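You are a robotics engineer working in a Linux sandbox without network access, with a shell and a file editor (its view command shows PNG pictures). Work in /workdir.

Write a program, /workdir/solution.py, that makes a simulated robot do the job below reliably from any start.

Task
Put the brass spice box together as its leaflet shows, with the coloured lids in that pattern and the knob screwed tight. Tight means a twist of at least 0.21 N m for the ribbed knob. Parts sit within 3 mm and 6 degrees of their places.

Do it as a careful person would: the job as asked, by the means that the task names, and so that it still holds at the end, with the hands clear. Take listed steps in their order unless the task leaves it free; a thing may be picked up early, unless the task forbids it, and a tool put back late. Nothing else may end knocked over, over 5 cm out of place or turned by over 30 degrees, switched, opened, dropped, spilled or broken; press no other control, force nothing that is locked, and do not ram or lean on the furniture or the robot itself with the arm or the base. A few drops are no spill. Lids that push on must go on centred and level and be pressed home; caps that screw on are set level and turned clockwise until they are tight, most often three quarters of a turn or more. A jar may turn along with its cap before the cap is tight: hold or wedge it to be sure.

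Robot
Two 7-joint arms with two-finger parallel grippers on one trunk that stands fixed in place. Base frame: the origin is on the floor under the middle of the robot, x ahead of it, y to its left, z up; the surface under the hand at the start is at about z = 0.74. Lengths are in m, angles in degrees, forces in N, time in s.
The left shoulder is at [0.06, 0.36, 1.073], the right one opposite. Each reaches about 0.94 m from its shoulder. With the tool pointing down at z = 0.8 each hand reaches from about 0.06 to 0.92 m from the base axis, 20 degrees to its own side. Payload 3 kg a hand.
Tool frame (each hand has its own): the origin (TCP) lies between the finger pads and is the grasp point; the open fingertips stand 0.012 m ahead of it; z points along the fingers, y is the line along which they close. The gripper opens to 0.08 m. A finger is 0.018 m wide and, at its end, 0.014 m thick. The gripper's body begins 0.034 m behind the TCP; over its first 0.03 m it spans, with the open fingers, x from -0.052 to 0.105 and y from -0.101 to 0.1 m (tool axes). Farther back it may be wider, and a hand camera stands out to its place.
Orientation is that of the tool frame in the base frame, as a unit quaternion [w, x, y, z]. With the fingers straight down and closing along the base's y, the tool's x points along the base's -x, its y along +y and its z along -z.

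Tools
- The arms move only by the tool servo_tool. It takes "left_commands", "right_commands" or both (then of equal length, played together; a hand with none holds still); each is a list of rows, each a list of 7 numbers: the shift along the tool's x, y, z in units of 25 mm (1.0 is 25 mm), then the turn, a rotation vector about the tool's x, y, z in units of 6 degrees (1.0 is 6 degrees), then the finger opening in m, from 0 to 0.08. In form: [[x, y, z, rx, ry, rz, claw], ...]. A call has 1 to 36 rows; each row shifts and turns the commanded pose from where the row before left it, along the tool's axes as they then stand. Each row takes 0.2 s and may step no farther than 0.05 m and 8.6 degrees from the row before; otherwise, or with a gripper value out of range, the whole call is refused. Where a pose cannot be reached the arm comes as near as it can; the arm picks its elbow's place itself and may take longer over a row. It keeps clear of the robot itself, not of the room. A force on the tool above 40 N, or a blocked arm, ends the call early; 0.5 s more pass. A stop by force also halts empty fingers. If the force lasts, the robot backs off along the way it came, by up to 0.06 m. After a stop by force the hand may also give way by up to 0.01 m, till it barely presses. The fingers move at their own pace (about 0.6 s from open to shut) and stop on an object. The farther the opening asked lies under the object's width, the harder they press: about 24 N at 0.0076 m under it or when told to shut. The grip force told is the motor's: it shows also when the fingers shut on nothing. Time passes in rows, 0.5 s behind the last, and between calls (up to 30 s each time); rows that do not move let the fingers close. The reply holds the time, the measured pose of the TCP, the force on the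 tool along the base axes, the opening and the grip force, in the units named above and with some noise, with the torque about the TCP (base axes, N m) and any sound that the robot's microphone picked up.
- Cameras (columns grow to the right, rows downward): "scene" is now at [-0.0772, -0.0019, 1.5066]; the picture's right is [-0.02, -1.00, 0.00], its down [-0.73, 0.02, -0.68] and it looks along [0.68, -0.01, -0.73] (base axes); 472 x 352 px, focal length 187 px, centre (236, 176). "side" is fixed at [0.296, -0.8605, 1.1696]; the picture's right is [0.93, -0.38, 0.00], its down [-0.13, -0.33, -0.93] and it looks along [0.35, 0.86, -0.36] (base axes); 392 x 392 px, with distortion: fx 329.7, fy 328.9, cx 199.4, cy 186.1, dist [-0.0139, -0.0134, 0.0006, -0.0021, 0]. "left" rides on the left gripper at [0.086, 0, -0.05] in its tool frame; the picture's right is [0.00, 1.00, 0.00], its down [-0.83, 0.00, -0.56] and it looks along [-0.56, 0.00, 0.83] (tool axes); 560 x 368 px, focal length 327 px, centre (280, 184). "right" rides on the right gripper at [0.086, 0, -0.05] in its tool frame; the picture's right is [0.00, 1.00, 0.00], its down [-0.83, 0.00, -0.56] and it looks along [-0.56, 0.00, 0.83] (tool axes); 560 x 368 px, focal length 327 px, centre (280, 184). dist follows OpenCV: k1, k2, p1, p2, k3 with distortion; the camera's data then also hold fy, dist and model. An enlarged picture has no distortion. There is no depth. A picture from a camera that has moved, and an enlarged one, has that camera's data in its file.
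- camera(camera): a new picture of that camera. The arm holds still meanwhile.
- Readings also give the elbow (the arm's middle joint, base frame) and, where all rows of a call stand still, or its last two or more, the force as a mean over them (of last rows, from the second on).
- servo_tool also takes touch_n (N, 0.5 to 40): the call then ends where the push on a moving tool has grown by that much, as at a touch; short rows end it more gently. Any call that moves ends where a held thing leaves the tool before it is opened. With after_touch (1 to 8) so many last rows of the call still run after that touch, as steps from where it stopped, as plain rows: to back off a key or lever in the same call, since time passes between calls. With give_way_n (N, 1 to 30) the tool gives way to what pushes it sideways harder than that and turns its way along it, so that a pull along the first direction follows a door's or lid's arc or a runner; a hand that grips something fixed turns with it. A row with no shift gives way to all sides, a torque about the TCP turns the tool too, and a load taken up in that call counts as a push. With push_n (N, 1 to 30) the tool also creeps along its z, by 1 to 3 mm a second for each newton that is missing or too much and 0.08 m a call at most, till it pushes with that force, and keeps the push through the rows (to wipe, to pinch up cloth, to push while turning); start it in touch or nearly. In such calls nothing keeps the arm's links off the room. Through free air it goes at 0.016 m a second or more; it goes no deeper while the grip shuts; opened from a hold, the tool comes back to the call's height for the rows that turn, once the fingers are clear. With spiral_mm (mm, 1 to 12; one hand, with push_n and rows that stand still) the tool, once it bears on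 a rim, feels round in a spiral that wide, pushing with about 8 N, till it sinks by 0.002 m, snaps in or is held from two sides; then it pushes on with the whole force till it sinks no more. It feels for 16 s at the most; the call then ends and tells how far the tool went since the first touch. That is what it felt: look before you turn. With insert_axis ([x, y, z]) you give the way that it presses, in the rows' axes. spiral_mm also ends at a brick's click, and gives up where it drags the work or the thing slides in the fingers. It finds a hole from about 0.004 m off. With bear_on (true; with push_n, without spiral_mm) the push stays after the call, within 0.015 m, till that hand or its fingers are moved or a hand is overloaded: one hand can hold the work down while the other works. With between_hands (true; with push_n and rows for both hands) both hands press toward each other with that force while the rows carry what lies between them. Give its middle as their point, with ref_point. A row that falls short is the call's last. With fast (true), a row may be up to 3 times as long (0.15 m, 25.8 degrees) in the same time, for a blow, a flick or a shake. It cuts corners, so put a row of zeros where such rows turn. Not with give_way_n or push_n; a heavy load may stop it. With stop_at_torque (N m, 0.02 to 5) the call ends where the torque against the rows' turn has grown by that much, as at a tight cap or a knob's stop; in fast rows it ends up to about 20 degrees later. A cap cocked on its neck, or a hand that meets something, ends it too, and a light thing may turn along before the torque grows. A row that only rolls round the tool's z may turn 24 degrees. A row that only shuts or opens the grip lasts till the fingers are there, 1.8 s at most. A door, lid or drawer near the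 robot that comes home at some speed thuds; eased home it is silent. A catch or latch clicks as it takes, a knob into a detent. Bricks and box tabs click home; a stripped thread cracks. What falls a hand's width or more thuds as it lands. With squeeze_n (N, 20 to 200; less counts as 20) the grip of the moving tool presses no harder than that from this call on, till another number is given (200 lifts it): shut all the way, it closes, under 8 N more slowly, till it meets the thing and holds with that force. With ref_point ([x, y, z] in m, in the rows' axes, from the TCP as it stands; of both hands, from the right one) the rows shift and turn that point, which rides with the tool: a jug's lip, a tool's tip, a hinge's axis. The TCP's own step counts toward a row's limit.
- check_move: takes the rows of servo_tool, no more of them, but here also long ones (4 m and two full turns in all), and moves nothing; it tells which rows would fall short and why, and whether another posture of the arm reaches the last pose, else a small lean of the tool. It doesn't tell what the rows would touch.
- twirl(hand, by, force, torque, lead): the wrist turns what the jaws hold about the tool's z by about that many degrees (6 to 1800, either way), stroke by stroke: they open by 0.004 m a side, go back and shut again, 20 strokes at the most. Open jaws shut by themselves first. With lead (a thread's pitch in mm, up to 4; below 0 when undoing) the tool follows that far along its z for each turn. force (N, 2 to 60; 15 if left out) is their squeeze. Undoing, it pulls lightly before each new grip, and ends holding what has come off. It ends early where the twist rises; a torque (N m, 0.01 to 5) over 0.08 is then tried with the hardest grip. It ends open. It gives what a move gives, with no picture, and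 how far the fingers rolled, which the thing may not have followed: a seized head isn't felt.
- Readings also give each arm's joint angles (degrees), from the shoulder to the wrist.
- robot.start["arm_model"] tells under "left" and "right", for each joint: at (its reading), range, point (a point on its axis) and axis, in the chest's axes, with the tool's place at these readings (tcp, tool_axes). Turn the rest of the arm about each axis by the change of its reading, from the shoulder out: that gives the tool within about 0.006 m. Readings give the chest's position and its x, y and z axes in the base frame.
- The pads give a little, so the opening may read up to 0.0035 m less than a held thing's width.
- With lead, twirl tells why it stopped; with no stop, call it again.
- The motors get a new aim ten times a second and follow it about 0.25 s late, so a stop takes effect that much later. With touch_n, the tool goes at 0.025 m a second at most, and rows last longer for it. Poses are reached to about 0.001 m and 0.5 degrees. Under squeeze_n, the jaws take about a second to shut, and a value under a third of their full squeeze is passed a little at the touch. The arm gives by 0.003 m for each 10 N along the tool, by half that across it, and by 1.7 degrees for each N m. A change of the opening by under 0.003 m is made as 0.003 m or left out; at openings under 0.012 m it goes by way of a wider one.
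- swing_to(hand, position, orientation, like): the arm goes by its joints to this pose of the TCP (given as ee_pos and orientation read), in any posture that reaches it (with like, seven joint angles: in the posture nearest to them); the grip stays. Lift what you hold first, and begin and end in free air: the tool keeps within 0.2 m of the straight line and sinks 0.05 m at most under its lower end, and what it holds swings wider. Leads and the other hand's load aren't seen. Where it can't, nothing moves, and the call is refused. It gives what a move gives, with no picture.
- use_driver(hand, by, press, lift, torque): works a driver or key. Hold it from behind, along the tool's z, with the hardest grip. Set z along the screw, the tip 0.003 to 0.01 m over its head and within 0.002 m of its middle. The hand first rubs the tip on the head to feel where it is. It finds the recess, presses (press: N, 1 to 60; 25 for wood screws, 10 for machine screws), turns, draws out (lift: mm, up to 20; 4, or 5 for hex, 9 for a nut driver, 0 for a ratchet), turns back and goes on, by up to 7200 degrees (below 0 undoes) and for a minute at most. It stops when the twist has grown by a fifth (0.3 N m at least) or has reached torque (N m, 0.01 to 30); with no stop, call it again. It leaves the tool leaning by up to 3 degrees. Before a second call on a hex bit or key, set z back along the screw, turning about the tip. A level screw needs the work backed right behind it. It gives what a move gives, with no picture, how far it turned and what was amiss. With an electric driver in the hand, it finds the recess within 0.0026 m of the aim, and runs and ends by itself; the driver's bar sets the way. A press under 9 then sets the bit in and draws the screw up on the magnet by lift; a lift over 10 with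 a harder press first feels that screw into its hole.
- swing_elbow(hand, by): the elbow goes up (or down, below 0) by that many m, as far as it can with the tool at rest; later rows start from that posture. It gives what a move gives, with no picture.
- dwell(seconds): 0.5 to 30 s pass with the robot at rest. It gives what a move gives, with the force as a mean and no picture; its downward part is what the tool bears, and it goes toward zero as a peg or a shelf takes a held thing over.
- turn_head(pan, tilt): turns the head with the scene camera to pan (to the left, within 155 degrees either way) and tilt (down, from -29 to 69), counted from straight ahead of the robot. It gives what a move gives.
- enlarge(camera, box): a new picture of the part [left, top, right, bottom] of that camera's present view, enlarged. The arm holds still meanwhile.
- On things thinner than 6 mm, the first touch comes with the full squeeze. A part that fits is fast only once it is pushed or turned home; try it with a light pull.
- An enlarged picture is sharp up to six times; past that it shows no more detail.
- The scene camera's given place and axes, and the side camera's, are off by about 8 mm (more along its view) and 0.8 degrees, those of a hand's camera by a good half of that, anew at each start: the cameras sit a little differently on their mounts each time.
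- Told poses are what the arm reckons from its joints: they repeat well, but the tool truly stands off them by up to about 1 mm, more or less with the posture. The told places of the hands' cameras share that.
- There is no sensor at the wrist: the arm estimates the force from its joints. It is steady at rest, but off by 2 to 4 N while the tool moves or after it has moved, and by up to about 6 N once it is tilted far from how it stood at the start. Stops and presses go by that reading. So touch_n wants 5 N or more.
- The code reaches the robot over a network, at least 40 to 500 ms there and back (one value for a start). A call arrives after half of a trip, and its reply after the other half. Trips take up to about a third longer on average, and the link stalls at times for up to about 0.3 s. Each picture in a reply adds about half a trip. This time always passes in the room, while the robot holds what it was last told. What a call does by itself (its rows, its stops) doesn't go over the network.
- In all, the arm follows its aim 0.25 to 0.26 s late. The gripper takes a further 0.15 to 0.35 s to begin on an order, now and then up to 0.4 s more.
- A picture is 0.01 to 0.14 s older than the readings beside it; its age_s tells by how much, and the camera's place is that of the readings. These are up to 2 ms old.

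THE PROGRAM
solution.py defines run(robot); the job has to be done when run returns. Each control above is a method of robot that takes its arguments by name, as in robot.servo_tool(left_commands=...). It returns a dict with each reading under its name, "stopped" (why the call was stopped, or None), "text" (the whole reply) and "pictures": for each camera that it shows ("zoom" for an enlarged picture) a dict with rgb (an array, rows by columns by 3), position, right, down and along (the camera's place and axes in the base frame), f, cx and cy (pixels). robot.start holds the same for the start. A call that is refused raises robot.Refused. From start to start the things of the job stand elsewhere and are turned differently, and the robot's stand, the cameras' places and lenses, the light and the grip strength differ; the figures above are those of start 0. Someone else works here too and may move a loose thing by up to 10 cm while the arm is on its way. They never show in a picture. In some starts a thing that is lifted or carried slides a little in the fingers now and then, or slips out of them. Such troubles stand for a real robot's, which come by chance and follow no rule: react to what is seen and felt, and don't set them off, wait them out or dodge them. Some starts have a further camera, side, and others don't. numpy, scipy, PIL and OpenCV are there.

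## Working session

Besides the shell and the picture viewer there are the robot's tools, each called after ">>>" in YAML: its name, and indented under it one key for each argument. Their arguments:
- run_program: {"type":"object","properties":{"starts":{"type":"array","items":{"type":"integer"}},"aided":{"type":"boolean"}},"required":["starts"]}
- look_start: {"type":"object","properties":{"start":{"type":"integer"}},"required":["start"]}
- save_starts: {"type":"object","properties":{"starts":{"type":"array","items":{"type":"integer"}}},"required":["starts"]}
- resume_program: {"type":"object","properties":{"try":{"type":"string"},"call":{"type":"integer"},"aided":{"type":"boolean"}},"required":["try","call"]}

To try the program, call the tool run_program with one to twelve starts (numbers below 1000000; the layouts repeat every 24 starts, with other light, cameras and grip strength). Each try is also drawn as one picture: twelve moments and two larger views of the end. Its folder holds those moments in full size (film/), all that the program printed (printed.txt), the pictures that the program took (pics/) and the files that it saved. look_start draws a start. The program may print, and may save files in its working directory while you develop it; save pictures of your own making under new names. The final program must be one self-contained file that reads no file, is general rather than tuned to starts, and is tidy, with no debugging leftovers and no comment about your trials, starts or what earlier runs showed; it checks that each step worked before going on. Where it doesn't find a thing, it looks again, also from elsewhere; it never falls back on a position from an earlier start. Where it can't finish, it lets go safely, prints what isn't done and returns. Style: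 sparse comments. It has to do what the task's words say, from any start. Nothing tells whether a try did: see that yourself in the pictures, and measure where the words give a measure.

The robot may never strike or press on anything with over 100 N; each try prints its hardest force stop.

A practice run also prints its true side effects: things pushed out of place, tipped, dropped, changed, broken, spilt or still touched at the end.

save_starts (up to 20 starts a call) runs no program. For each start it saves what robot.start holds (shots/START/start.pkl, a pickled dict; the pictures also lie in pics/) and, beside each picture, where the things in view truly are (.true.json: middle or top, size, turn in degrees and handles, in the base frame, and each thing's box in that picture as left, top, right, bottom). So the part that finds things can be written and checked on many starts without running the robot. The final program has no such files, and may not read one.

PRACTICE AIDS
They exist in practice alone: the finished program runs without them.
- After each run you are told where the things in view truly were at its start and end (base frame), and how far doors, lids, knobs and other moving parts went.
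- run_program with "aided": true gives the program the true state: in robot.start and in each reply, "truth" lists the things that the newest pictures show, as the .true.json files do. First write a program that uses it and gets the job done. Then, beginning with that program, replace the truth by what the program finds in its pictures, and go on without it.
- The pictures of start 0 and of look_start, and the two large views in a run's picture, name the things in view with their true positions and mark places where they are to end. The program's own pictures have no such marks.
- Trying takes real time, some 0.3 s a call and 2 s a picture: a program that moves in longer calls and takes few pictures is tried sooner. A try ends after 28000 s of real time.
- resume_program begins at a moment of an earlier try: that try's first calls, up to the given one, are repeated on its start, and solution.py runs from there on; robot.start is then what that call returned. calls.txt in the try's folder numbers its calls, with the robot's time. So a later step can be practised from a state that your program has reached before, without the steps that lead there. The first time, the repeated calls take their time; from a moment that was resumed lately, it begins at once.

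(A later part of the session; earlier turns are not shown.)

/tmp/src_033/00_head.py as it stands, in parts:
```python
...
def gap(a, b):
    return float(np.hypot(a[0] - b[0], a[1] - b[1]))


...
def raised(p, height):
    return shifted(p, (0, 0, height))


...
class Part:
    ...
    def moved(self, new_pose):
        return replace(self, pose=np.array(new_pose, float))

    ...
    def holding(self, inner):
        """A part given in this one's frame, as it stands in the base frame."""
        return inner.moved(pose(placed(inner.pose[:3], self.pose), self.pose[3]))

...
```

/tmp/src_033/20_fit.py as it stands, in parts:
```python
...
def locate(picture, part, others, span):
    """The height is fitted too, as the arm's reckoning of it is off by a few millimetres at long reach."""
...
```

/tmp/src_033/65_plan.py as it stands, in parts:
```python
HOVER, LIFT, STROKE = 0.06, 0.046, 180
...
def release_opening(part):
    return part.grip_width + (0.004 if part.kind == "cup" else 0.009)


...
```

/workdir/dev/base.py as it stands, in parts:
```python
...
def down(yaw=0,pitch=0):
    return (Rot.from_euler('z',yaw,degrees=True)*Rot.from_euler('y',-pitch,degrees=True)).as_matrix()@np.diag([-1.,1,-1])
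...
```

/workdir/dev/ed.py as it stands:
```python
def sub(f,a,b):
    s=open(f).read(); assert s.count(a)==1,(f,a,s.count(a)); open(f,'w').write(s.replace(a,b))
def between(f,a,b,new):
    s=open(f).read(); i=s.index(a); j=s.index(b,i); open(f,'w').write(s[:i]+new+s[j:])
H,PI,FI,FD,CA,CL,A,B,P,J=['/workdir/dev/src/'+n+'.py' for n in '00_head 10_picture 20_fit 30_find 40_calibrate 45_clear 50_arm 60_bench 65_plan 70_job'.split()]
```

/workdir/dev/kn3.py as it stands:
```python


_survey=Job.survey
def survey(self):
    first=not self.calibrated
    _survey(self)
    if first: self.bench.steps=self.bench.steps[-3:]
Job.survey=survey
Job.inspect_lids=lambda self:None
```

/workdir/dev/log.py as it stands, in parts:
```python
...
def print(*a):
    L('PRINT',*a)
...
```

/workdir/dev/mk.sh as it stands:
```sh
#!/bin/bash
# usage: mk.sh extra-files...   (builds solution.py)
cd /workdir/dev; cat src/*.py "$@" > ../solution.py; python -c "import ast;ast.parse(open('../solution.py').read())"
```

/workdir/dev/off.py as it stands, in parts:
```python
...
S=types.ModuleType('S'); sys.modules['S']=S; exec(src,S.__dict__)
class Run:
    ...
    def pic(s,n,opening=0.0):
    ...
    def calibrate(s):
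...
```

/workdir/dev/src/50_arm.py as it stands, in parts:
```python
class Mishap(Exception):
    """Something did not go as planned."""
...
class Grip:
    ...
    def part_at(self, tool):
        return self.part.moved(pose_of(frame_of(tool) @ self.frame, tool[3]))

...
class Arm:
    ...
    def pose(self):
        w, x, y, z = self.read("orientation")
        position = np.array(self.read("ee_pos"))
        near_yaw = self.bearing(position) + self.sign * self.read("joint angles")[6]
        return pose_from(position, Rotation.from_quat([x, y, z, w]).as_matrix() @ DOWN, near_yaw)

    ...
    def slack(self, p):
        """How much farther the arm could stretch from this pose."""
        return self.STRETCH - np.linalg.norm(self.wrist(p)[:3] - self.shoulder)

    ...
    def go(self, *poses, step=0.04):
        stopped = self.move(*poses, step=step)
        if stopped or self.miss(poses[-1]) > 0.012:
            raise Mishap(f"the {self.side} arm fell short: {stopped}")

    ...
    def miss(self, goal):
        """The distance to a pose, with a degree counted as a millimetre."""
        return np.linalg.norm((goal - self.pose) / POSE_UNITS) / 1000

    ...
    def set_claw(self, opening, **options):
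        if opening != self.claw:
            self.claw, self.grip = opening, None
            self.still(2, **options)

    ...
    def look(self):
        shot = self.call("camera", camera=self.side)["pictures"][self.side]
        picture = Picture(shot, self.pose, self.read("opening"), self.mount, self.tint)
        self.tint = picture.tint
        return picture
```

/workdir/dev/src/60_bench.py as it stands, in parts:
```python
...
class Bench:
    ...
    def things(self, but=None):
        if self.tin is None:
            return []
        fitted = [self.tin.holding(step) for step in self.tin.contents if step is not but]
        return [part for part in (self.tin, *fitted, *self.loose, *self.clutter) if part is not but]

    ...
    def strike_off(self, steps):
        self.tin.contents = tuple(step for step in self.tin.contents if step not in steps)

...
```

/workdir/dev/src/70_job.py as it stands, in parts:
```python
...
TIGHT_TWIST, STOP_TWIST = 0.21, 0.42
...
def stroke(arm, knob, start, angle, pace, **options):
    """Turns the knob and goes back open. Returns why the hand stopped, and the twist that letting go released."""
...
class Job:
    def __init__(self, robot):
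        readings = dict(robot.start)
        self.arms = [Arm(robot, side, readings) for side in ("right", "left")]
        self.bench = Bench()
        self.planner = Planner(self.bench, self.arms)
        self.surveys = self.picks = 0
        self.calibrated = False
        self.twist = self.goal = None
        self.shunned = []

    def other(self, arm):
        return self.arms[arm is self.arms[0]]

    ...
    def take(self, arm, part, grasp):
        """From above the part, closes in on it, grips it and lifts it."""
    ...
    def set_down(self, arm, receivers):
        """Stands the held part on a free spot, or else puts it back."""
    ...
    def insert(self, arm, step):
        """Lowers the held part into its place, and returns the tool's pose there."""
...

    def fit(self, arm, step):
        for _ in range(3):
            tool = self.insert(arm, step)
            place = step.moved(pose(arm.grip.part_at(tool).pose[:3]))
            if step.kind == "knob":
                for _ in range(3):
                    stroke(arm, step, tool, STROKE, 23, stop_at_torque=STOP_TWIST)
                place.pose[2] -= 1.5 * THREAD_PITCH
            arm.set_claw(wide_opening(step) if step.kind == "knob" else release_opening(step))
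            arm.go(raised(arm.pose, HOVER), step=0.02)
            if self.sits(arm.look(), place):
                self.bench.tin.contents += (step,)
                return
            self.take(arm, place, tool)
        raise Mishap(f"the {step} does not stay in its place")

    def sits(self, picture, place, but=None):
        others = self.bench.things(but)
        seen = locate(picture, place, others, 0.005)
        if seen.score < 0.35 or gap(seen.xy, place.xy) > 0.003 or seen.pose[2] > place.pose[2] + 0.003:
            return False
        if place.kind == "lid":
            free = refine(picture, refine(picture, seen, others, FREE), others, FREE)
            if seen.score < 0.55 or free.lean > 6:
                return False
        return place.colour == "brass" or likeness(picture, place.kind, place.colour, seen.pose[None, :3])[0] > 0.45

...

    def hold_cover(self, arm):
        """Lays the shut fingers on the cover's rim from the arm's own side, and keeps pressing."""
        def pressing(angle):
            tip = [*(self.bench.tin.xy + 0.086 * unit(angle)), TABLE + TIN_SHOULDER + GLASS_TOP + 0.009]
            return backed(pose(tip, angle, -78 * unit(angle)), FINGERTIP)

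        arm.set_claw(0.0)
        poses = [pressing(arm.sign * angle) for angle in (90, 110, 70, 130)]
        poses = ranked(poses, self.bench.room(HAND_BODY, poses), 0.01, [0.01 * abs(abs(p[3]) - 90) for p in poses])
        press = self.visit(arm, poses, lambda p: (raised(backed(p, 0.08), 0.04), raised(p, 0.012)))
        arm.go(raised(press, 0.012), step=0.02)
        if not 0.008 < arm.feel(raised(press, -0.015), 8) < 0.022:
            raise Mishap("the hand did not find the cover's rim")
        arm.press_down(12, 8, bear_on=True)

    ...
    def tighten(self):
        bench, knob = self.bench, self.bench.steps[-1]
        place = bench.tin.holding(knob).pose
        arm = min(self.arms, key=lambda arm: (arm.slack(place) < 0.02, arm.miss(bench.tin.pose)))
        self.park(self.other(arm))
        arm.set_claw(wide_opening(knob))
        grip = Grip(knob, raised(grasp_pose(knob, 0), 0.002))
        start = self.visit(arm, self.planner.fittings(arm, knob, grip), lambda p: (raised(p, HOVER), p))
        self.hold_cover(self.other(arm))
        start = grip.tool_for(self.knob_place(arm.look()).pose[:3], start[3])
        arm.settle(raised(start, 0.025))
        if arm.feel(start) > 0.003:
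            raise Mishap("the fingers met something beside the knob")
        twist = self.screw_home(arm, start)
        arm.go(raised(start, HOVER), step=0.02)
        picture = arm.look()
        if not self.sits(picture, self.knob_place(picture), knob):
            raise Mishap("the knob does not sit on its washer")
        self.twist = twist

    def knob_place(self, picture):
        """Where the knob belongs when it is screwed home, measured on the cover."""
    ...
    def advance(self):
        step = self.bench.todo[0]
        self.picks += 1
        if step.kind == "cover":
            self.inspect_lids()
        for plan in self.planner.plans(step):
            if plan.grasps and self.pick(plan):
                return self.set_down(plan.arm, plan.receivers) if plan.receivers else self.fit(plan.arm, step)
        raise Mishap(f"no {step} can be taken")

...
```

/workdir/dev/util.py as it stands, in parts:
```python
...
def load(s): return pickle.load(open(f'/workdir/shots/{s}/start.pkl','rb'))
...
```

View /workdir/view/a.png

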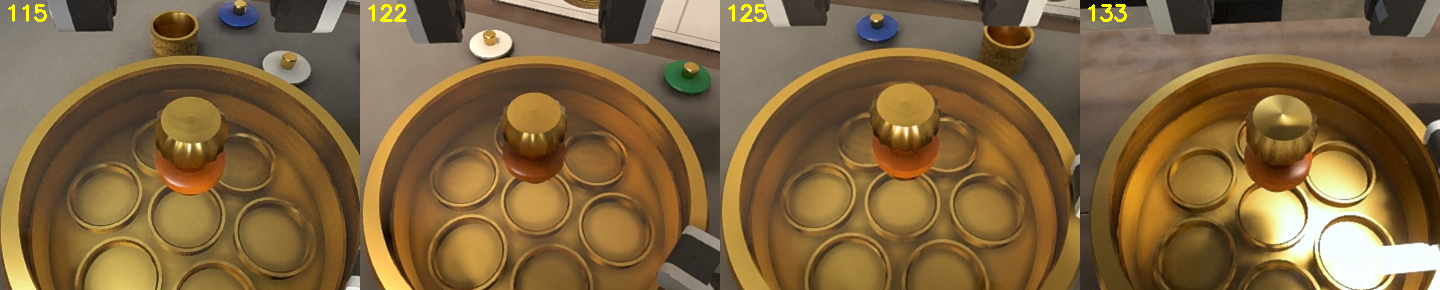

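```bash
cd /workdir/dev && cat > /tmp/e3.py <<'E'
import sys; sys.path.insert(0,'/workdir/dev')
from ed import *
between(J,'''    def fit(self, arm, step):''','''    def sits(self''','''    def fit(self, arm, step):
        for _ in range(3):
            tool = self.insert(arm, step)
            place = step.moved(pose(arm.grip.part_at(tool).pose[:3]))
            arm.set_claw(release_opening(step))
            arm.go(raised(arm.pose, HOVER), step=0.02)
            if self.sits(arm.look(), place):
                self.bench.tin.contents += (step,)
                return
            self.take(arm, place, tool)
        raise Mishap(f"the {step} does not stay in its place")

    def screw_on(self, arm, knob):
        """Sets the knob on the stud and gives it its first turns."""
        tool = self.insert(arm, knob)
        self.bench.tin.contents += (knob,)
        for _ in range(3):
            stroke(arm, knob, tool, STROKE, 23, stop_at_torque=STOP_TWIST)
        arm.go(raised(tool, HOVER), step=0.02)

''')
sub(J,'''        self.hold_cover(self.other(arm))
        start = grip''','''        self.inspect_knob(arm.look())
        self.hold_cover(self.other(arm))
        start = grip''')
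sub(J,'''    def hold_cover(self, arm):''','''    def inspect_knob(self, picture):
        """Makes sure that the knob is on the stud, however far it is screwed down."""
        knob, home = self.bench.steps[-1], self.knob_place(picture).pose
        if not any(self.sits(picture, knob.moved(raised(home, rise)), knob) for rise in (0.008, 0.004, 0)):
            self.bench.strike_off([knob])
            raise Mishap("the knob has come off the stud")

    def hold_cover(self, arm):''')
sub(J,'''                return self.set_down(plan.arm, plan.receivers) if plan.receivers else self.fit(plan.arm, step)
''','''                if plan.receivers:
                    return self.set_down(plan.arm, plan.receivers)
                return self.screw_on(plan.arm, step) if step.kind == "knob" else self.fit(plan.arm, step)
''')
E
python /tmp/e3.py && sed -n '/^def slide/,/^def fit_held/p' src/20_fit.py | head -120
python - <<'E'
import glob,json,numpy as np
for d in ('033_start112','034_start126'):
    F=sorted(glob.glob(f'/workdir/runs/{d}/pics/*.png'),key=lambda f:int(f.split('/')[-1].split('_')[0]))
    print([(f.split('/')[-1][:-4],round(json.load(open(f[:-4]+'.json'))['position'][2],3)) for f in F[-12:]])
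E
```

```text
def slide(picture, part, others, span, shifts=None):
    """Shifts a part over a grid to where its edges lie best on the picture's."""
    points, tangents = visible_outline(picture, part, others)
    if len(points) < 12:
        return part
    if shifts is None:
        step = max(0.8 / pixels_per_metre(picture, part), span / 12)
        line = np.arange(-round(span / step), round(span / step) + 1) * step
        shifts = box_corners(line, line, [0.0])
    _, normals = image_normals(picture, points, tangents, part.pose)
    strength = edge_strength(picture, picture.project(placed(points, part.pose) + shifts[:, None]), normals)
    best = shifts[np.argmax((strength / (strength + 25)).mean(1))]
    return part.moved(shifted(part.pose, best))


@dataclass
class Match:
    """Model points paired with the picture's edges."""
    picture: Picture
    points: np.ndarray
    pixels: np.ndarray
    normals: np.ndarray
    weights: np.ndarray

    def misses(self, p, mount=None):
        return ((self.picture.project(placed(self.points, p), mount) - self.pixels) * self.normals).sum(1)


def match_edges(picture, part, others, window):
    points, tangents = visible_outline(picture, part, others)
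    if len(points) < 12:
        return None
    pixels, normals = image_normals(picture, points, tangents, part.pose)
    offsets = np.arange(-window, window + 0.01, 0.25)
    strength = edge_strength(picture, pixels[:, None] + offsets[:, None] * normals[:, None], normals[:, None])
    peaks = (strength[:, 1:-1] >= strength[:, :-2]) & (strength[:, 1:-1] > strength[:, 2:])
    merit = peaks * np.sqrt(strength[:, 1:-1]) * np.exp(-(offsets[1:-1] / window) ** 2)
    best = merit.argmax(1) + 1
    peak = strength[np.arange(len(best)), best] * (merit.max(1) > 0)
    return Match(picture, points, pixels + offsets[best, None] * normals, normals, ramp(peak, 3, 20))


XY, XYZ, XYZ_YAW, FREE = (0, 1), (0, 1, 2), (0, 1, 2, 3), (0, 1, 2, 4, 5)
POSE_UNITS = np.array([0.001, 0.001, 0.001, 1.0, 1.0, 1.0])


def refine_jointly(pictures, part, others, free):
    """Fits the part to the pictures' edges; its score becomes the share of its outline that is borne out."""
    def changed(change):
        p = part.pose.copy()
        p[list(free)] += change * POSE_UNITS[list(free)]
        return p

    def misses(change):
        return np.concatenate([match.weights * match.misses(changed(change)) for match in matches] + [0.2 * change])

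    scale = pixels_per_metre(pictures[0], part)
    for window in (max(2.5, 0.0012 * scale), max(2.0, 0.0007 * scale), max(1.5, 0.0005 * scale)):
        matches = [match for picture in pictures if (match := match_edges(picture, part, others, window))]
        if not matches:
            return replace(part, score=0.0)
        fit = least_squares(misses, np.zeros(len(free)), loss="cauchy", f_scale=window / 4, max_nfev=12)
        part = part.moved(changed(fit.x))
    tolerance = max(0.8, 0.0003 * scale)
    borne = np.concatenate([match.weights * (np.abs(match.misses(part.pose)) < tolerance) for match in matches])
    return replace(part, score=float(borne.mean()) * len(matches) / len(pictures))


def refine(picture, part, others=(), free=XY):
    return refine_jointly([picture], part, others, free)


def best_of(fits):
    """The first fit, unless another one is clearly better."""
    return max(fits, key=lambda fit: fit.score + 0.05 * (fit is fits[0]))


def locate(picture, part, others, span):
    """The height is fitted too, as the arm's reckoning of it is off by a few millimetres at long reach."""
    free = XYZ_YAW if part.kind == "tin" else XYZ
    starts = [slide(picture, part, others, span)]
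    if part.kind == "lid":
        # The upper edge of a lid's rim can pass for the lower edge of a lid that lies farther off.
        starts.append(part.moved(shifted(starts[0].pose, 0.04 * (picture.eye - part.middle))))
    return best_of([refine(picture, refine(picture, start, others, free), others, free) for start in starts])


def turn_tin(picture, tin):
    """Finds the tin by its rim, and then which way its seats lie."""
    def merit(candidate):
        points, tangents = visible_outline(picture, candidate, ())
        if len(points) < 12:
            return 0
        strength = edge_strength(picture, *image_normals(picture, points, tangents, candidate.pose))
        return np.mean(strength / (strength + 25))

    tin = tin.at(locate(picture, tin.outermost(), (), 0.018).xy)
    turns = np.arange(-180, 180, 2) if tin.contents else np.arange(-30, 30, 1.5)
    return max((tin.moved(turned(tin.pose, turn)) for turn in turns), key=merit)


def fit_held(picture, part):
[('593_left', 0.865), ('597_left', 0.817), ('604_left', 0.804), ('608_left', 0.923), ('615_left', 0.936), ('619_left', 0.872), ('623_left', 0.838), ('629_left', 0.813), ('634_left', 0.938), ('659_left', 0.961), ('669_left', 0.954), ('783_left', 0.954)]
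[('509_left', 0.935), ('513_left', 0.861), ('515_left', 0.827), ('521_left', 0.801), ('525_left', 0.848), ('532_left', 0.873), ('536_left', 0.838), ('542_left', 0.813), ('546_left', 0.938), ('571_left', 0.961), ('582_left', 0.954), ('735_left', 0.954)]
```

```bash
cd /workdir/dev && cat > /tmp/k4.py <<'E'
import sys; sys.path.insert(0,'/workdir/dev')
from off import *
from multiprocessing import Pool
def job(d):
    r=Run(d)
    try: b=r.calibrate()
    except Exception as e: return d,repr(e)
    b.tin.contents=tuple(b.steps); b.loose=[]
    J=S.Job.__new__(S.Job); J.bench=b; knob=b.steps[-1]
    out=[]
    cams=[json.load(open(f[:-4]+'.json')) for f in r.F]
    neg=[i for i in range(len(cams)-5,len(cams)-14,-1) if 0.93<cams[i]['position'][2]<0.945 and S.gap(cams[i]['position'],b.tin.xy)<0.11][:1]
    for i in neg+[-3,-2,-1]:
        p=r.pic(r.N[i],0.046)
        try:
            home=J.knob_place(p).pose
            s=''
            for rise in (0.008,0.004,0):
                place=knob.moved(S.raised(home,rise)); seen=S.locate(p,place,b.things(knob),0.005)
                s+=f"{'Y' if J.sits(p,place,knob) else 'n'}{seen.score:.2f}"
            out.append(s)
        except S.Mishap as m: out.append(str(m)[:12])
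    return d[-3:],len(neg),' | '.join(out)
D=[d.split('/')[-1] for d in sorted(glob.glob('/workdir/runs/03[34]_*'))]
with Pool(2) as p:
    for x in p.imap(job,D): print(*x,flush=True)
E
time python /tmp/k4.py
```

```text
112 1 n0.15n0.19n0.19 | Y0.88Y0.88n0.88 | Y0.87Y0.89n0.89 | Y0.81Y0.81Y0.81
113 1 n0.27n0.21n0.30 | Y0.91Y0.91n0.91 | Y0.92Y0.94n0.94 | Y0.94Y0.98Y0.98
114 1 n0.24n0.34n0.28 | Y0.89n0.90n0.89 | Y0.89Y0.89n0.89 | n0.47Y0.93Y0.93
115 0 Y0.85Y0.87n0.85 | Y0.81Y0.81n0.81 | n0.44Y0.84Y0.84
116 1 n0.20n0.18n0.12 | Y0.90Y0.90n0.90 | Y0.89Y0.89n0.90 | Y0.95Y0.95Y0.95
117 1 n0.28n0.28n0.16 | Y0.77Y0.75n0.75 | Y0.66Y0.66n0.66 | Y0.83Y0.83Y0.83
118 1 n0.19n0.15n0.28 | Y0.78n0.78n0.78 | Y0.81n0.81n0.81 | Y0.73Y0.73Y0.70
119 1 n0.26n0.27n0.27 | Y0.91Y0.91n0.91 | Y0.90Y0.89n0.90 | n0.45Y0.85Y0.85
120 1 n0.30n0.26n0.29 | Y0.88n0.88n0.88 | Y0.79n0.81n0.79 | Y0.90Y0.90Y0.89
121 1 n0.23n0.23n0.26 | Y0.86Y0.86n0.48 | Y0.88n0.88Y0.53 | Y0.90Y0.89Y0.89
122 1 n0.22n0.21n0.17 | Y0.74n0.72n0.75 | Y0.80n0.82n0.81 | Y0.79Y0.78Y0.79
123 1 n0.22n0.24n0.22 | Y0.80n0.87n0.87 | Y0.83n0.83n0.83 | n0.42Y0.79Y0.75
124 1 n0.24n0.20n0.18 | Y0.89Y0.89n0.89 | Y0.93Y0.93n0.93 | n0.35Y0.84Y0.82
125 1 n0.18n0.19n0.27 | Y0.78n0.78n0.78 | Y0.84n0.84n0.84 | Y0.87Y0.86Y0.87
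126 1 n0.14n0.20Y0.44 | Y0.80n0.81n0.81 | Y0.74n0.74n0.74 | Y0.63Y0.65Y0.63
127 1 n0.19n0.13n0.12 | Y0.92Y0.92n0.90 | Y0.83Y0.85n0.89 | Y0.95Y0.96Y0.96
128 1 n0.25n0.26n0.23 | Y0.69Y0.71n0.69 | Y0.69n0.68n0.68 | Y0.66Y0.78Y0.81
129 1 n0.23n0.24n0.21 | Y0.80Y0.80n0.78 | Y0.73Y0.71n0.71 | Y0.79Y0.82Y0.79
130 1 n0.21n0.19n0.26 | Y0.83Y0.83n0.85 | Y0.80Y0.76n0.79 | n0.48Y0.87Y0.87
131 1 n0.32n0.33n0.30 | Y0.84Y0.84n0.83 | Y0.83Y0.82n0.82 | Y0.84Y0.84Y0.84
132 1 n0.25n0.22n0.25 | Y0.81Y0.81n0.81 | Y0.78Y0.76n0.78 | Y0.95Y0.94Y0.94
133 0 Y0.83n0.85n0.85 | Y0.82n0.82n0.82 | Y0.82Y0.79Y0.80
134 1 n0.19n0.23n0.19 | Y0.84n0.84n0.84 | Y0.79Y0.79n0.79 | n0.40Y0.85Y0.86
135 1 n0.19n0.20n0.19 | Y0.91n0.91n0.91 | Y0.88Y0.88n0.88 | n0.40Y0.91Y0.94
real	7m18.424s
user	13m57.204s
sys	0m23.828s
```

```bash
cd /workdir/dev && cat > kn4.py <<'E'
_so=Job.screw_on
def screw_on(self,arm,knob):
    if _S.get('faked'): return _so(self,arm,knob)
    _S['faked']=1
    self.set_down(arm,self.arms); self.bench.tin.contents+=(knob,)
Job.screw_on=screw_on
E
./mk.sh log.py kn3.py kn4.py
```

```text
(no output)
```

>>> run_program:
  starts: [122,126]
  aided: true

```text
start 122: the program ran to its end; ended at 510 s after 411 calls; force stops 0; side effects: none; picture: runs/039_start122/film.png
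truly, at the start (base frame, m): round spice tin middle [0.607, 0.1, 0.755], turned -90.0 degrees; spice cup middle [0.465, -0.032, 0.757], turned 80.0 degrees; spice cup middle [0.642, -0.077, 0.757], turned -115.0 degrees; spice cup middle [0.578, -0.23, 0.757], turned 91.0 degrees; spice cup middle [0.67, -0.25, 0.757], turned -140.0 degrees; spice cup middle [0.44, -0.2, 0.757], turned 147.0 degrees; spice cup middle [0.463, -0.277, 0.757], turned 53.0 degrees; spice cup middle [0.335, 0.002, 0.757], turned 99.0 degrees; white cup lid middle [0.751, 0.204, 0.75], turned -22.0 degrees; red cup lid middle [0.638, -0.165, 0.75], turned -117.0 degrees; green cup lid middle [0.772, 0.015, 0.75], turned 8.0 degrees; blue cup lid middle [0.443, 0.063, 0.75], turned 39.0 degrees; red cup lid middle [0.755, -0.122, 0.75], turned -76.0 degrees; green cup lid middle [0.778, -0.224, 0.75], turned -124.0 degrees; blue cup lid middle [0.74, -0.055, 0.75], turned -102.0 degrees; glazed cover middle [0.632, 0.346, 0.773], turned -89.0 degrees
truly, at the end (base frame, m): round spice tin middle [0.607, 0.1, 0.755], turned -90.0 degrees; spice cup middle [0.465, -0.032, 0.757], turned 80.0 degrees; spice cup middle [0.642, -0.077, 0.757], turned -115.0 degrees; spice cup middle [0.578, -0.23, 0.757], turned 91.0 degrees; spice cup middle [0.67, -0.25, 0.757], turned -140.0 degrees; spice cup middle [0.44, -0.2, 0.757], turned 147.0 degrees; spice cup middle [0.463, -0.277, 0.757], turned 53.0 degrees; spice cup middle [0.335, 0.002, 0.757], turned 99.0 degrees; white cup lid middle [0.751, 0.204, 0.75], turned -22.0 degrees; red cup lid middle [0.638, -0.165, 0.75], turned -117.0 degrees; green cup lid middle [0.772, 0.015, 0.75], turned 8.0 degrees; blue cup lid middle [0.443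, 0.063, 0.75], turned 39.0 degrees; red cup lid middle [0.755, -0.122, 0.75], turned -76.0 degrees; green cup lid middle [0.778, -0.224, 0.75], turned -124.0 degrees; blue cup lid middle [0.74, -0.055, 0.75], turned -102.0 degrees; glazed cover middle [0.607, 0.099, 0.795], turned -135.0 degrees

start 126: the program ran to its end; ended at 453 s after 313 calls; force stops 0; side effects: none; picture: runs/039_start126/film.png
truly, at the start (base frame, m): round spice tin middle [0.448, 0.015, 0.755], turned -85.0 degrees; spice cup middle [0.563, -0.149, 0.757], turned -11.0 degrees; spice cup middle [0.6, -0.069, 0.757], turned 101.0 degrees; spice cup middle [0.924, -0.261, 0.757], turned 53.0 degrees; spice cup middle [0.417, -0.297, 0.757], turned -141.0 degrees; spice cup middle [0.603, -0.253, 0.757], turned 95.0 degrees; spice cup middle [0.524, -0.328, 0.757], turned 118.0 degrees; spice cup middle [0.693, -0.051, 0.757], turned 78.0 degrees; white cup lid middle [0.646, 0.037, 0.75], turned 173.0 degrees; red cup lid middle [0.729, -0.146, 0.75], turned 79.0 degrees; green cup lid middle [0.668, -0.336, 0.75], turned -103.0 degrees; blue cup lid middle [0.764, 0.113, 0.75], turned 24.0 degrees; red cup lid middle [0.843, -0.356, 0.75], turned 172.0 degrees; green cup lid middle [0.496, -0.136, 0.75], turned 70.0 degrees; blue cup lid middle [0.506, -0.242, 0.75], turned 39.0 degrees; glazed cover middle [0.616, 0.242, 0.773], turned -89.0 degrees
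truly, at the end (base frame, m): round spice tin middle [0.447, 0.015, 0.755], turned -85.0 degrees; spice cup middle [0.563, -0.149, 0.757], turned -11.0 degrees; spice cup middle [0.6, -0.069, 0.757], turned 101.0 degrees; spice cup middle [0.924, -0.261, 0.757], turned 53.0 degrees; spice cup middle [0.417, -0.297, 0.757], turned -141.0 degrees; spice cup middle [0.603, -0.253, 0.757], turned 95.0 degrees; spice cup middle [0.524, -0.328, 0.757], turned 118.0 degrees; spice cup middle [0.693, -0.051, 0.757], turned 78.0 degrees; white cup lid middle [0.646, 0.037, 0.75], turned 173.0 degrees; red cup lid middle [0.729, -0.146, 0.75], turned 79.0 degrees; green cup lid middle [0.668, -0.336, 0.75], turned -103.0 degrees; blue cup lid middle [0.764, 0.113, 0.75], turned 24.0 degrees; red cup lid middle [0.843, -0.356, 0.75], turned 172.0 degrees; green cup lid middle [0.496, -0.136, 0.75], turned 70.0 degrees; blue cup lid middle [0.506, -0.242, 0.75], turned 39.0 degrees; glazed cover middle [0.448, 0.015, 0.795], turned 149.0 degrees
```

```bash
cd /workdir && for d in runs/039_*; do echo == $d; grep -E "PRINT|IN knob|spiral|STROKE|END|Trace|Error|locate knob" $d/log.txt | cut -c1-150 | awk '/STROKE/{printf "%s%s ",$5,$6; next} {print}' | tail -22; done
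```

```text
== runs/039_start122
[178 235s]   locate knob (0.7006 0.3598 0.7396 0.0 0.0 0.0) moved [ 0.2 -0.  -0.2] score 0.75 like 1.00 
[181 239s]   locate knob (0.7007 0.3603 0.7393 0.0 0.0 0.0) moved [ 0.   0.4 -0.3] score 0.74 like 1.00 
[190 256s]     l {'push_n': 6, 'spiral_mm': 3} (0.6078 0.1005 0.8509 55.5 -0.3 0.3) F [-2.2, 1.3, 2.7] tz 0.13 op 0.029 | stopped in row 3 (left hand)
[190 256s] IN knob (0.6078 0.1005 0.8509 55.5 -0.3 0.3) off [0. 0. 0.] room 17.9
-0.01 0.00 -0.02 [212 290s]   locate knob (0.6065 0.1002 0.8257 -89.9 0.0 0.0) moved [ 0.   0.1 -1. ] score 0.77 like 0.77 
[212 290s] PRINT Looking again, as the right hand finds no clear way.
[240 319s]   locate knob (0.6064 0.1005 0.8259 -89.8 0.0 0.0) moved [ 0.4  0.1 -1.1] score 0.75 like 0.68 
[240 319s] PRINT Looking again, as the right hand finds no clear way.
[268 350s]   locate knob (0.6061 0.1002 0.8258 -89.9 0.0 0.0) moved [-0.2 -0.2 -0.5] score 0.90 like 0.77 
[268 350s] PRINT Looking again, as the right hand finds no clear way.
[296 381s]   locate knob (0.6064 0.1003 0.8255 -89.9 0.0 0.0) moved [ 0.7 -0.  -1.4] score 0.75 like 0.71 
[296 381s] PRINT Looking again, as the right hand finds no clear way.
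[324 412s]   locate knob (0.6061 0.1000 0.8258 -89.9 0.0 0.0) moved [-0.   0.  -0.8] score 0.84 like 0.78 
[324 412s] PRINT Looking again, as the right hand finds no clear way.
[352 442s]   locate knob (0.6060 0.0999 0.8259 -89.9 0.0 0.0) moved [-0.3 -0.2 -0.4] score 0.90 like 0.78 
[352 442s] PRINT Looking again, as the right hand finds no clear way.
[380 474s]   locate knob (0.6063 0.1004 0.8260 -89.8 0.0 0.0) moved [ 0.3  0.1 -0.9] score 0.82 like 0.74 
[380 474s] PRINT Looking again, as the right hand finds no clear way.
[408 505s]   locate knob (0.6062 0.0997 0.8258 -89.9 0.0 0.0) moved [ 0.  -0.4 -0.5] score 0.81 like 0.77 
[408 505s] PRINT Looking again, as the right hand finds no clear way.
[411 510s] PRINT Not done: tightening the knob.
[411 510s] END todo [] tight None cpu 33
== runs/039_start126
[101 139s]   locate knob (0.7751 0.0166 0.7402 0.0 0.0 0.0) moved [-2.9 -0.4  0.2] score 0.71 like 0.99 
[105 142s]   locate knob (0.7748 0.0168 0.7403 0.0 0.0 0.0) moved [-0.3  0.2  0.1] score 0.70 like 1.00 
[111 150s]   locate knob (0.7749 0.0161 0.7398 0.0 0.0 0.0) moved [ 0.6  0.  -0.5] score 0.72 like 1.00 
[121 161s]   locate knob (0.7008 0.0789 0.7401 0.0 0.0 0.0) moved [ 0.8 -1.1  0.1] score 0.78 like 1.00 
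[125 165s]   locate knob (0.7006 0.0792 0.7403 0.0 0.0 0.0) moved [-0.2  0.3  0.2] score 0.65 like 1.00 
[131 171s]   locate knob (0.7007 0.0794 0.7400 0.0 0.0 0.0) moved [ 0.1  0.1 -0.3] score 0.71 like 1.00 
[141 184s]   locate knob (0.4521 0.0159 0.8222 -84.6 0.0 0.0) moved [ 4.9  0.6 -4.4] score 0.27 like -0.02 
[141 184s]   locate knob (0.4521 0.0159 0.8224 -84.6 0.0 0.0) moved [ 4.9  0.5 -0.3] score 0.30 like -0.03 
[141 184s]   locate knob (0.4453 0.0116 0.8178 -84.6 0.0 0.0) moved [-1.8 -3.8 -0.8] score 0.19 like -0.19 
[141 184s] PRINT Looking again, as the knob has come off the stud.
[169 213s]   locate knob (0.6394 0.1194 0.7408 0.0 0.0 0.0) moved [-0.6  3.4  0.8] score 0.73 like 1.00 
[173 217s]   locate knob (0.6398 0.1194 0.7406 0.0 0.0 0.0) moved [ 0.4  0.  -0.1] score 0.68 like 1.00 
[178 223s]   locate knob (0.6399 0.1193 0.7400 0.0 0.0 0.0) moved [ 0.5  0.1 -0.6] score 0.93 like 1.00 
[187 238s]     l {'push_n': 6, 'spiral_mm': 3} (0.4469 0.0159 0.8510 -30.3 -0.3 0.1) F [-2.6, -0.4, 1.3] tz -0.03 op 0.0285 | stopped in row 3 (left h
[187 238s] IN knob (0.4469 0.0159 0.8510 -30.3 -0.3 0.1) off [0. 0. 0.] room 18.6
-0.03 -0.05 -0.01 [208 272s]   locate knob (0.4471 0.0152 0.8261 -85.0 0.0 0.0) moved [-0.6 -0.2 -0.4] score 0.88 like 0.84 
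-0.05 0.00 -0.02 0.07 -0.01 -0.02 -0.02 -0.02 -0.07 !-0.25 0.27 -0.02 0.23 [304 438s]   locate knob (0.4478 0.0151 0.8201 -85.2 0.0 0.0) moved [-0.3 -0.1  1.5] score 0.75 like 0.73 
[313 452s] PRINT The spice box is put together, and its knob is tightened with 0.27 N m.
[313 452s] END todo [] tight 0.27 cpu 28
```

```bash
cd /workdir && sed -n '/^\[208 /,/^\[268 /p' runs/039_start122/log.txt | cut -c1-220 | head -30; grep -n "202 269" -B6 runs/038_start133/log.txt | cut -c1-200
```

```text
[208 287s]     l {} (0.6079 0.1003 0.8512 55.3 -0.2 0.4) F [-0.3, 0.3, 1.6] tz 0.03 op 0.0456 | None
[208 287s] STROKE 180  -0.02
[212 290s]   locate tin (0.6071 0.1013 0.7393 -89.9 0.0 0.0) moved [ 0.3 -0.4 -0.7] score 0.48 like 0.29 T[err 0.1 1.3 dz -0.7 tilt 0]
[212 290s]   locate cover (0.6065 0.1001 0.7616 -89.9 0.0 0.0) moved [-0.6 -1.2 -0.4] score 0.85 like 0.28 T[err -0.5 1.1 dz -0.4 tilt 0]
[212 290s]   locate knob (0.6065 0.1002 0.8257 -89.9 0.0 0.0) moved [ 0.   0.1 -1. ] score 0.77 like 0.77 
[212 290s] PRINT Looking again, as the right hand finds no clear way.
[236 314s]   locate tin (0.6056 0.1000 0.7403 -89.7 0.0 0.0) moved [-1.5 -1.3  0.3] score 0.65 like 0.48 T[err -1.4 0.0 dz 0.3 tilt 0]
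[236 314s] SURVEY posts 384 boards [([0.82, -0.18], [0.83, 0.25]), ([0.82, -0.81], [0.81, -0.45])]  MISSING Counter()
[240 319s]   locate tin (0.6073 0.1008 0.7396 -89.8 0.0 0.0) moved [ 1.6  0.8 -0.4] score 0.49 like 0.24 T[err 0.3 0.8 dz -0.4 tilt 0]
[240 319s]   locate cover (0.6060 0.1004 0.7620 -89.8 0.0 0.0) moved [-1.3 -0.4  0. ] score 0.76 like 0.28 T[err -1.0 1.4 dz 0.0 tilt 0]
[240 319s]   locate knob (0.6064 0.1005 0.8259 -89.8 0.0 0.0) moved [ 0.4  0.1 -1.1] score 0.75 like 0.68 
[240 319s] PRINT Looking again, as the right hand finds no clear way.
[264 345s]   locate tin (0.6064 0.1003 0.7399 -90.0 0.0 0.0) moved [-0.9 -0.5 -0.1] score 0.65 like 0.42 T[err -0.6 0.3 dz -0.1 tilt 0]
[264 345s] SURVEY posts 388 boards [([0.82, -0.18], [0.83, 0.25]), ([0.82, -0.81], [0.81, -0.45])]  MISSING Counter()
[268 350s]   locate tin (0.6071 0.1010 0.7392 -89.9 0.0 0.0) moved [ 0.8  0.7 -0.8] score 0.48 like 0.27 T[err 0.1 1.0 dz -0.8 tilt 0]
78-[193 266s] STROKE 180  -0.04
79-[195 268s]   locate knob (0.5097 -0.0002 0.8253 0.0 0.0 0.0) moved [ 0.2 -0.1  1.9] score 0.85 like 0.76 
80-[198 269s]   check: right hand would fall short: row 4, 5, 6, 7, 8, 9, 10 (row 4: the arm would meet the robot's body; short by 0.012 m and 5.0 degrees; another posture of the arm reaches the last 
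81-[199 269s]   check: right hand would fall short: row 4, 5, 6, 7, 8, 9, 10, 11 (row 4: the arm would meet the robot's body; short by 0.009 m and 4.0 degrees; another posture of the arm reaches the l
82-[200 269s]   check: right hand would fall short: row 4, 5, 6, 7, 8, 9, 10, 11 (row 4: the arm would meet the robot's body; short by 0.006 m and 3.0 degrees; another posture of the arm reaches the l
83-[201 269s]   check: right hand would fall short: row 5, 6, 7, 8, 9, 10, 11 (row 5: the arm would meet the robot's body; short by 0.04 m and 17.0 degrees; another posture of the arm reaches the last
84:[202 269s]   check: right hand would fall short: row 5, 6, 7, 8, 9, 10, 11 (row 5: the arm would meet the robot's body; short by 0.033 m and 15.0 degrees; another posture of the arm reaches the las
85:[202 269s] PRINT Looking again, as the right hand finds no clear way.
```

View /workdir/runs/039_start122/film.png

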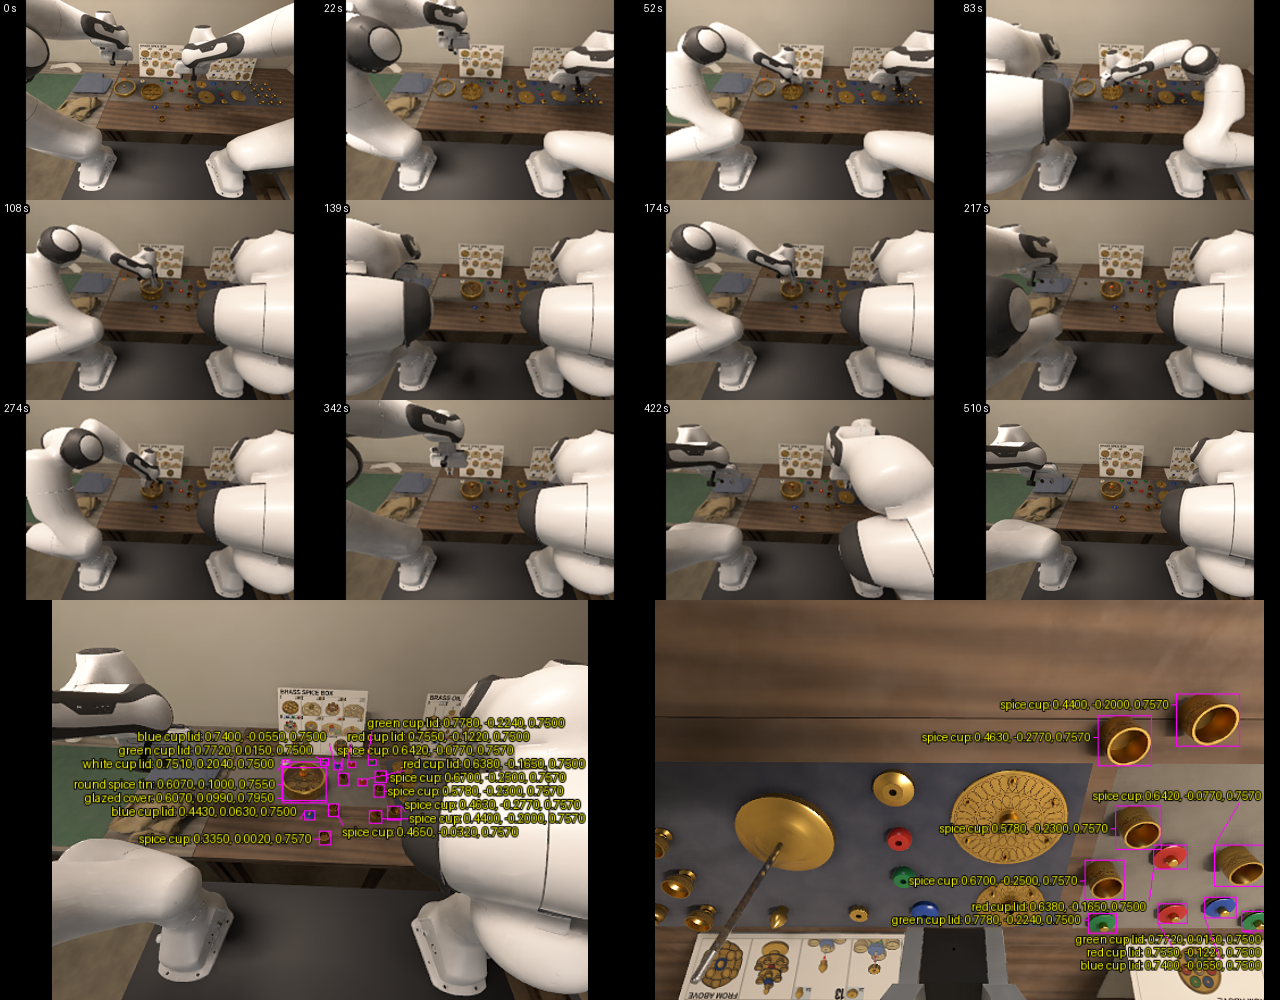

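```bash
cd /workdir/dev && for f in ../runs/03[0-2]_*/log.txt; do grep -h "stop_at_torque" $f | tail -1 | awk '{printf "%s ",$3}'; done; echo; cat > /tmp/e4.py <<'E'
import sys; sys.path.insert(0,'/workdir/dev')
from ed import *
sub(J,'''        bench, knob = self.bench, self.bench.steps[-1]
        place = bench.tin.holding(knob).pose
        arm = min(self.arms, key=lambda arm: (arm.slack(place) < 0.02, arm.miss(bench.tin.pose)))
''','''        """One hand holds the cover and the other turns the knob; after a mishap they change roles."""
        bench, knob = self.bench, self.bench.steps[-1]
        place = bench.tin.holding(knob).pose
        arm = min(self.arms, key=lambda arm: (arm.slack(place) < 0.02, arm is self.turner, arm.miss(bench.tin.pose)))
''')
sub(J,'''        self.inspect_knob(arm.look())
        self.hold_cover(''','''        self.inspect_knob(arm.look())
        self.turner = arm
        self.hold_cover(''')
sub(J,"        self.twist = self.goal = None\n","        self.twist = self.goal = self.turner = None\n")
sub(J,"for angle in (90, 110, 70, 130)]","for angle in (90, 110, 70, 130, 50, 150)]")
E
python /tmp/e4.py; sed -n '/def tighten/,/def knob_place/p' src/70_job.py; ./mk.sh log.py kn3.py kn4.py
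```

```text
l l l l l l 
    def tighten(self):
        """One hand holds the cover and the other turns the knob; after a mishap they change roles."""
        bench, knob = self.bench, self.bench.steps[-1]
        place = bench.tin.holding(knob).pose
        arm = min(self.arms, key=lambda arm: (arm.slack(place) < 0.02, arm is self.turner, arm.miss(bench.tin.pose)))
        self.park(self.other(arm))
        arm.set_claw(wide_opening(knob))
        grip = Grip(knob, raised(grasp_pose(knob, 0), 0.002))
        start = self.visit(arm, self.planner.fittings(arm, knob, grip), lambda p: (raised(p, HOVER), p))
        self.inspect_knob(arm.look())
        self.turner = arm
        self.hold_cover(self.other(arm))
        start = grip.tool_for(self.knob_place(arm.look()).pose[:3], start[3])
        arm.settle(raised(start, 0.025))
        if arm.feel(start) > 0.003:
            raise Mishap("the fingers met something beside the knob")
        twist = self.screw_home(arm, start)
        arm.go(raised(start, HOVER), step=0.02)
        picture = arm.look()
        if not self.sits(picture, self.knob_place(picture), knob):
            raise Mishap("the knob does not sit on its washer")
        self.twist = twist

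    def knob_place(self, picture):
```

```bash
cd /workdir/dev && cat > /tmp/e5.py <<'E'
import sys; sys.path.insert(0,'/workdir/dev')
from ed import *
sub(J,'''        self.turner = arm
        self.hold_cover(''','''        self.hold_cover(''')
sub(J,'''arm is self.turner, arm.miss(bench.tin.pose)))
''','''arm is self.turner, arm.miss(bench.tin.pose)))
        self.turner = arm
''')
E
python /tmp/e5.py; for f in ../runs/*/log.txt; do grep -h "stop_at_torque" $f | tail -1 | awk '{printf "%s",$3}'; done; echo; ./mk.sh log.py kn3.py kn4.py
```

```text
rllllllllllrllllllllllllllllllllllllllllllllllllllllllrll
```

>>> run_program:
  starts: [122,126]
  aided: true

```text
start 122: the program ran to its end; ended at 547 s after 341 calls; force stops 0; side effects: none; picture: runs/040_start122/film.png
truly, at the start (base frame, m): round spice tin middle [0.607, 0.1, 0.755], turned -90.0 degrees; spice cup middle [0.465, -0.032, 0.757], turned 80.0 degrees; spice cup middle [0.642, -0.077, 0.757], turned -115.0 degrees; spice cup middle [0.578, -0.23, 0.757], turned 91.0 degrees; spice cup middle [0.67, -0.25, 0.757], turned -140.0 degrees; spice cup middle [0.44, -0.2, 0.757], turned 147.0 degrees; spice cup middle [0.463, -0.277, 0.757], turned 53.0 degrees; spice cup middle [0.335, 0.002, 0.757], turned 99.0 degrees; white cup lid middle [0.751, 0.204, 0.75], turned -22.0 degrees; red cup lid middle [0.638, -0.165, 0.75], turned -117.0 degrees; green cup lid middle [0.772, 0.015, 0.75], turned 8.0 degrees; blue cup lid middle [0.443, 0.063, 0.75], turned 39.0 degrees; red cup lid middle [0.755, -0.122, 0.75], turned -76.0 degrees; green cup lid middle [0.778, -0.224, 0.75], turned -124.0 degrees; blue cup lid middle [0.74, -0.055, 0.75], turned -102.0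 degrees; glazed cover middle [0.632, 0.346, 0.773], turned -89.0 degrees
truly, at the end (base frame, m): round spice tin middle [0.606, 0.1, 0.755], turned -90.0 degrees; spice cup middle [0.465, -0.032, 0.757], turned 80.0 degrees; spice cup middle [0.642, -0.077, 0.757], turned -115.0 degrees; spice cup middle [0.578, -0.23, 0.757], turned 91.0 degrees; spice cup middle [0.67, -0.25, 0.757], turned -140.0 degrees; spice cup middle [0.44, -0.2, 0.757], turned 147.0 degrees; spice cup middle [0.463, -0.277, 0.757], turned 53.0 degrees; spice cup middle [0.335, 0.002, 0.757], turned 99.0 degrees; white cup lid middle [0.751, 0.204, 0.75], turned -22.0 degrees; red cup lid middle [0.638, -0.165, 0.75], turned -117.0 degrees; green cup lid middle [0.772, 0.015, 0.75], turned 8.0 degrees; blue cup lid middle [0.443, 0.063, 0.75], turned 39.0 degrees; red cup lid middle [0.755, -0.122, 0.75], turned -76.0 degrees; green cup lid middle [0.778, -0.224, 0.75], turned -124.0 degrees; blue cup lid middle [0.74, -0.055, 0.75], turned -102.0 degrees; glazed cover middle [0.605, 0.1, 0.795], turned -140.0 degrees

start 126: the program ran to its end; ended at 473 s after 314 calls; force stops 0; side effects: none; picture: runs/040_start126/film.png
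truly, at the start (base frame, m): round spice tin middle [0.448, 0.015, 0.755], turned -85.0 degrees; spice cup middle [0.563, -0.149, 0.757], turned -11.0 degrees; spice cup middle [0.6, -0.069, 0.757], turned 101.0 degrees; spice cup middle [0.924, -0.261, 0.757], turned 53.0 degrees; spice cup middle [0.417, -0.297, 0.757], turned -141.0 degrees; spice cup middle [0.603, -0.253, 0.757], turned 95.0 degrees; spice cup middle [0.524, -0.328, 0.757], turned 118.0 degrees; spice cup middle [0.693, -0.051, 0.757], turned 78.0 degrees; white cup lid middle [0.646, 0.037, 0.75], turned 173.0 degrees; red cup lid middle [0.729, -0.146, 0.75], turned 79.0 degrees; green cup lid middle [0.668, -0.336, 0.75], turned -103.0 degrees; blue cup lid middle [0.764, 0.113, 0.75], turned 24.0 degrees; red cup lid middle [0.843, -0.356, 0.75], turned 172.0 degrees; green cup lid middle [0.496, -0.136, 0.75], turned 70.0 degrees; blue cup lid middle [0.506, -0.242, 0.75], turned 39.0 degrees; glazed cover middle [0.616, 0.242, 0.773], turned -89.0 degrees
truly, at the end (base frame, m): round spice tin middle [0.448, 0.015, 0.755], turned -84.0 degrees; spice cup middle [0.563, -0.149, 0.757], turned -11.0 degrees; spice cup middle [0.6, -0.069, 0.757], turned 101.0 degrees; spice cup middle [0.924, -0.261, 0.757], turned 53.0 degrees; spice cup middle [0.417, -0.297, 0.757], turned -141.0 degrees; spice cup middle [0.603, -0.253, 0.757], turned 95.0 degrees; spice cup middle [0.524, -0.328, 0.757], turned 118.0 degrees; spice cup middle [0.693, -0.051, 0.757], turned 78.0 degrees; white cup lid middle [0.646, 0.037, 0.75], turned 173.0 degrees; red cup lid middle [0.729, -0.146, 0.75], turned 79.0 degrees; green cup lid middle [0.668, -0.336, 0.75], turned -103.0 degrees; blue cup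 lid middle [0.764, 0.113, 0.75], turned 24.0 degrees; red cup lid middle [0.843, -0.356, 0.75], turned 172.0 degrees; green cup lid middle [0.496, -0.136, 0.75], turned 70.0 degrees; blue cup lid middle [0.506, -0.242, 0.75], turned 39.0 degrees; glazed cover middle [0.447, 0.015, 0.795], turned -146.0 degrees
```

```bash
cd /workdir && for d in runs/040_*; do echo == $d; grep -E "PRINT|IN knob|bear_on|STROKE|END|Trace|Error|check:" $d/log.txt | cut -c1-150 | awk '/STROKE/{printf "%s%s ",$5,$6; next} {print}' | tail -22; done
```

```text
== runs/040_start122
[123 176s] PRINT Looking again, as the knob has come off the stud.
[168 232s] IN knob (0.6074 0.1014 0.8505 -14.0 -0.0 -0.0) off [0. 0. 0.] room 18.4
0.03 -0.07 -0.04 [201 290s]     l {'push_n': 12, 'bear_on': True} (0.6077 0.1971 0.8109 89.5 -0.3 -78.5) F [0.2, -0.1, 12.0] tz 0.01 op 0.0 | None
0.09 0.00 -0.01 -0.03 0.00 -0.01 -0.03 -0.05 -0.07 !-0.34 0.03 0.13 -0.08 !-0.01 0.24 0.18 0.09 !0.05 0.27 0.30 0.22 [341 547s] PRINT The spice box is put together, and its knob is tightened with 0.30 N m.
[341 547s] END todo [] tight 0.30000000000000004 cpu 31
== runs/040_start126
[139 187s] PRINT Looking again, as the knob has come off the stud.
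[186 242s] IN knob (0.4482 0.0153 0.8507 -30.4 -0.2 -0.2) off [0. 0. 0.] room 18.7
-0.01 -0.04 -0.03 [220 301s]     l {'push_n': 12, 'bear_on': True} (0.4494 0.1121 0.8107 89.9 0.0 -78.5) F [-5.4, 2.9, 13.3] tz 0.79 op 0.0 | None
-0.04 -0.04 0.02 -0.10 -0.03 -0.02 0.15 -0.01 -0.01 !-0.08 0.29 0.29 0.36 [314 473s] PRINT The spice box is put together, and its knob is tightened with 0.36 N m.
[314 473s] END todo [] tight 0.36 cpu 33
```

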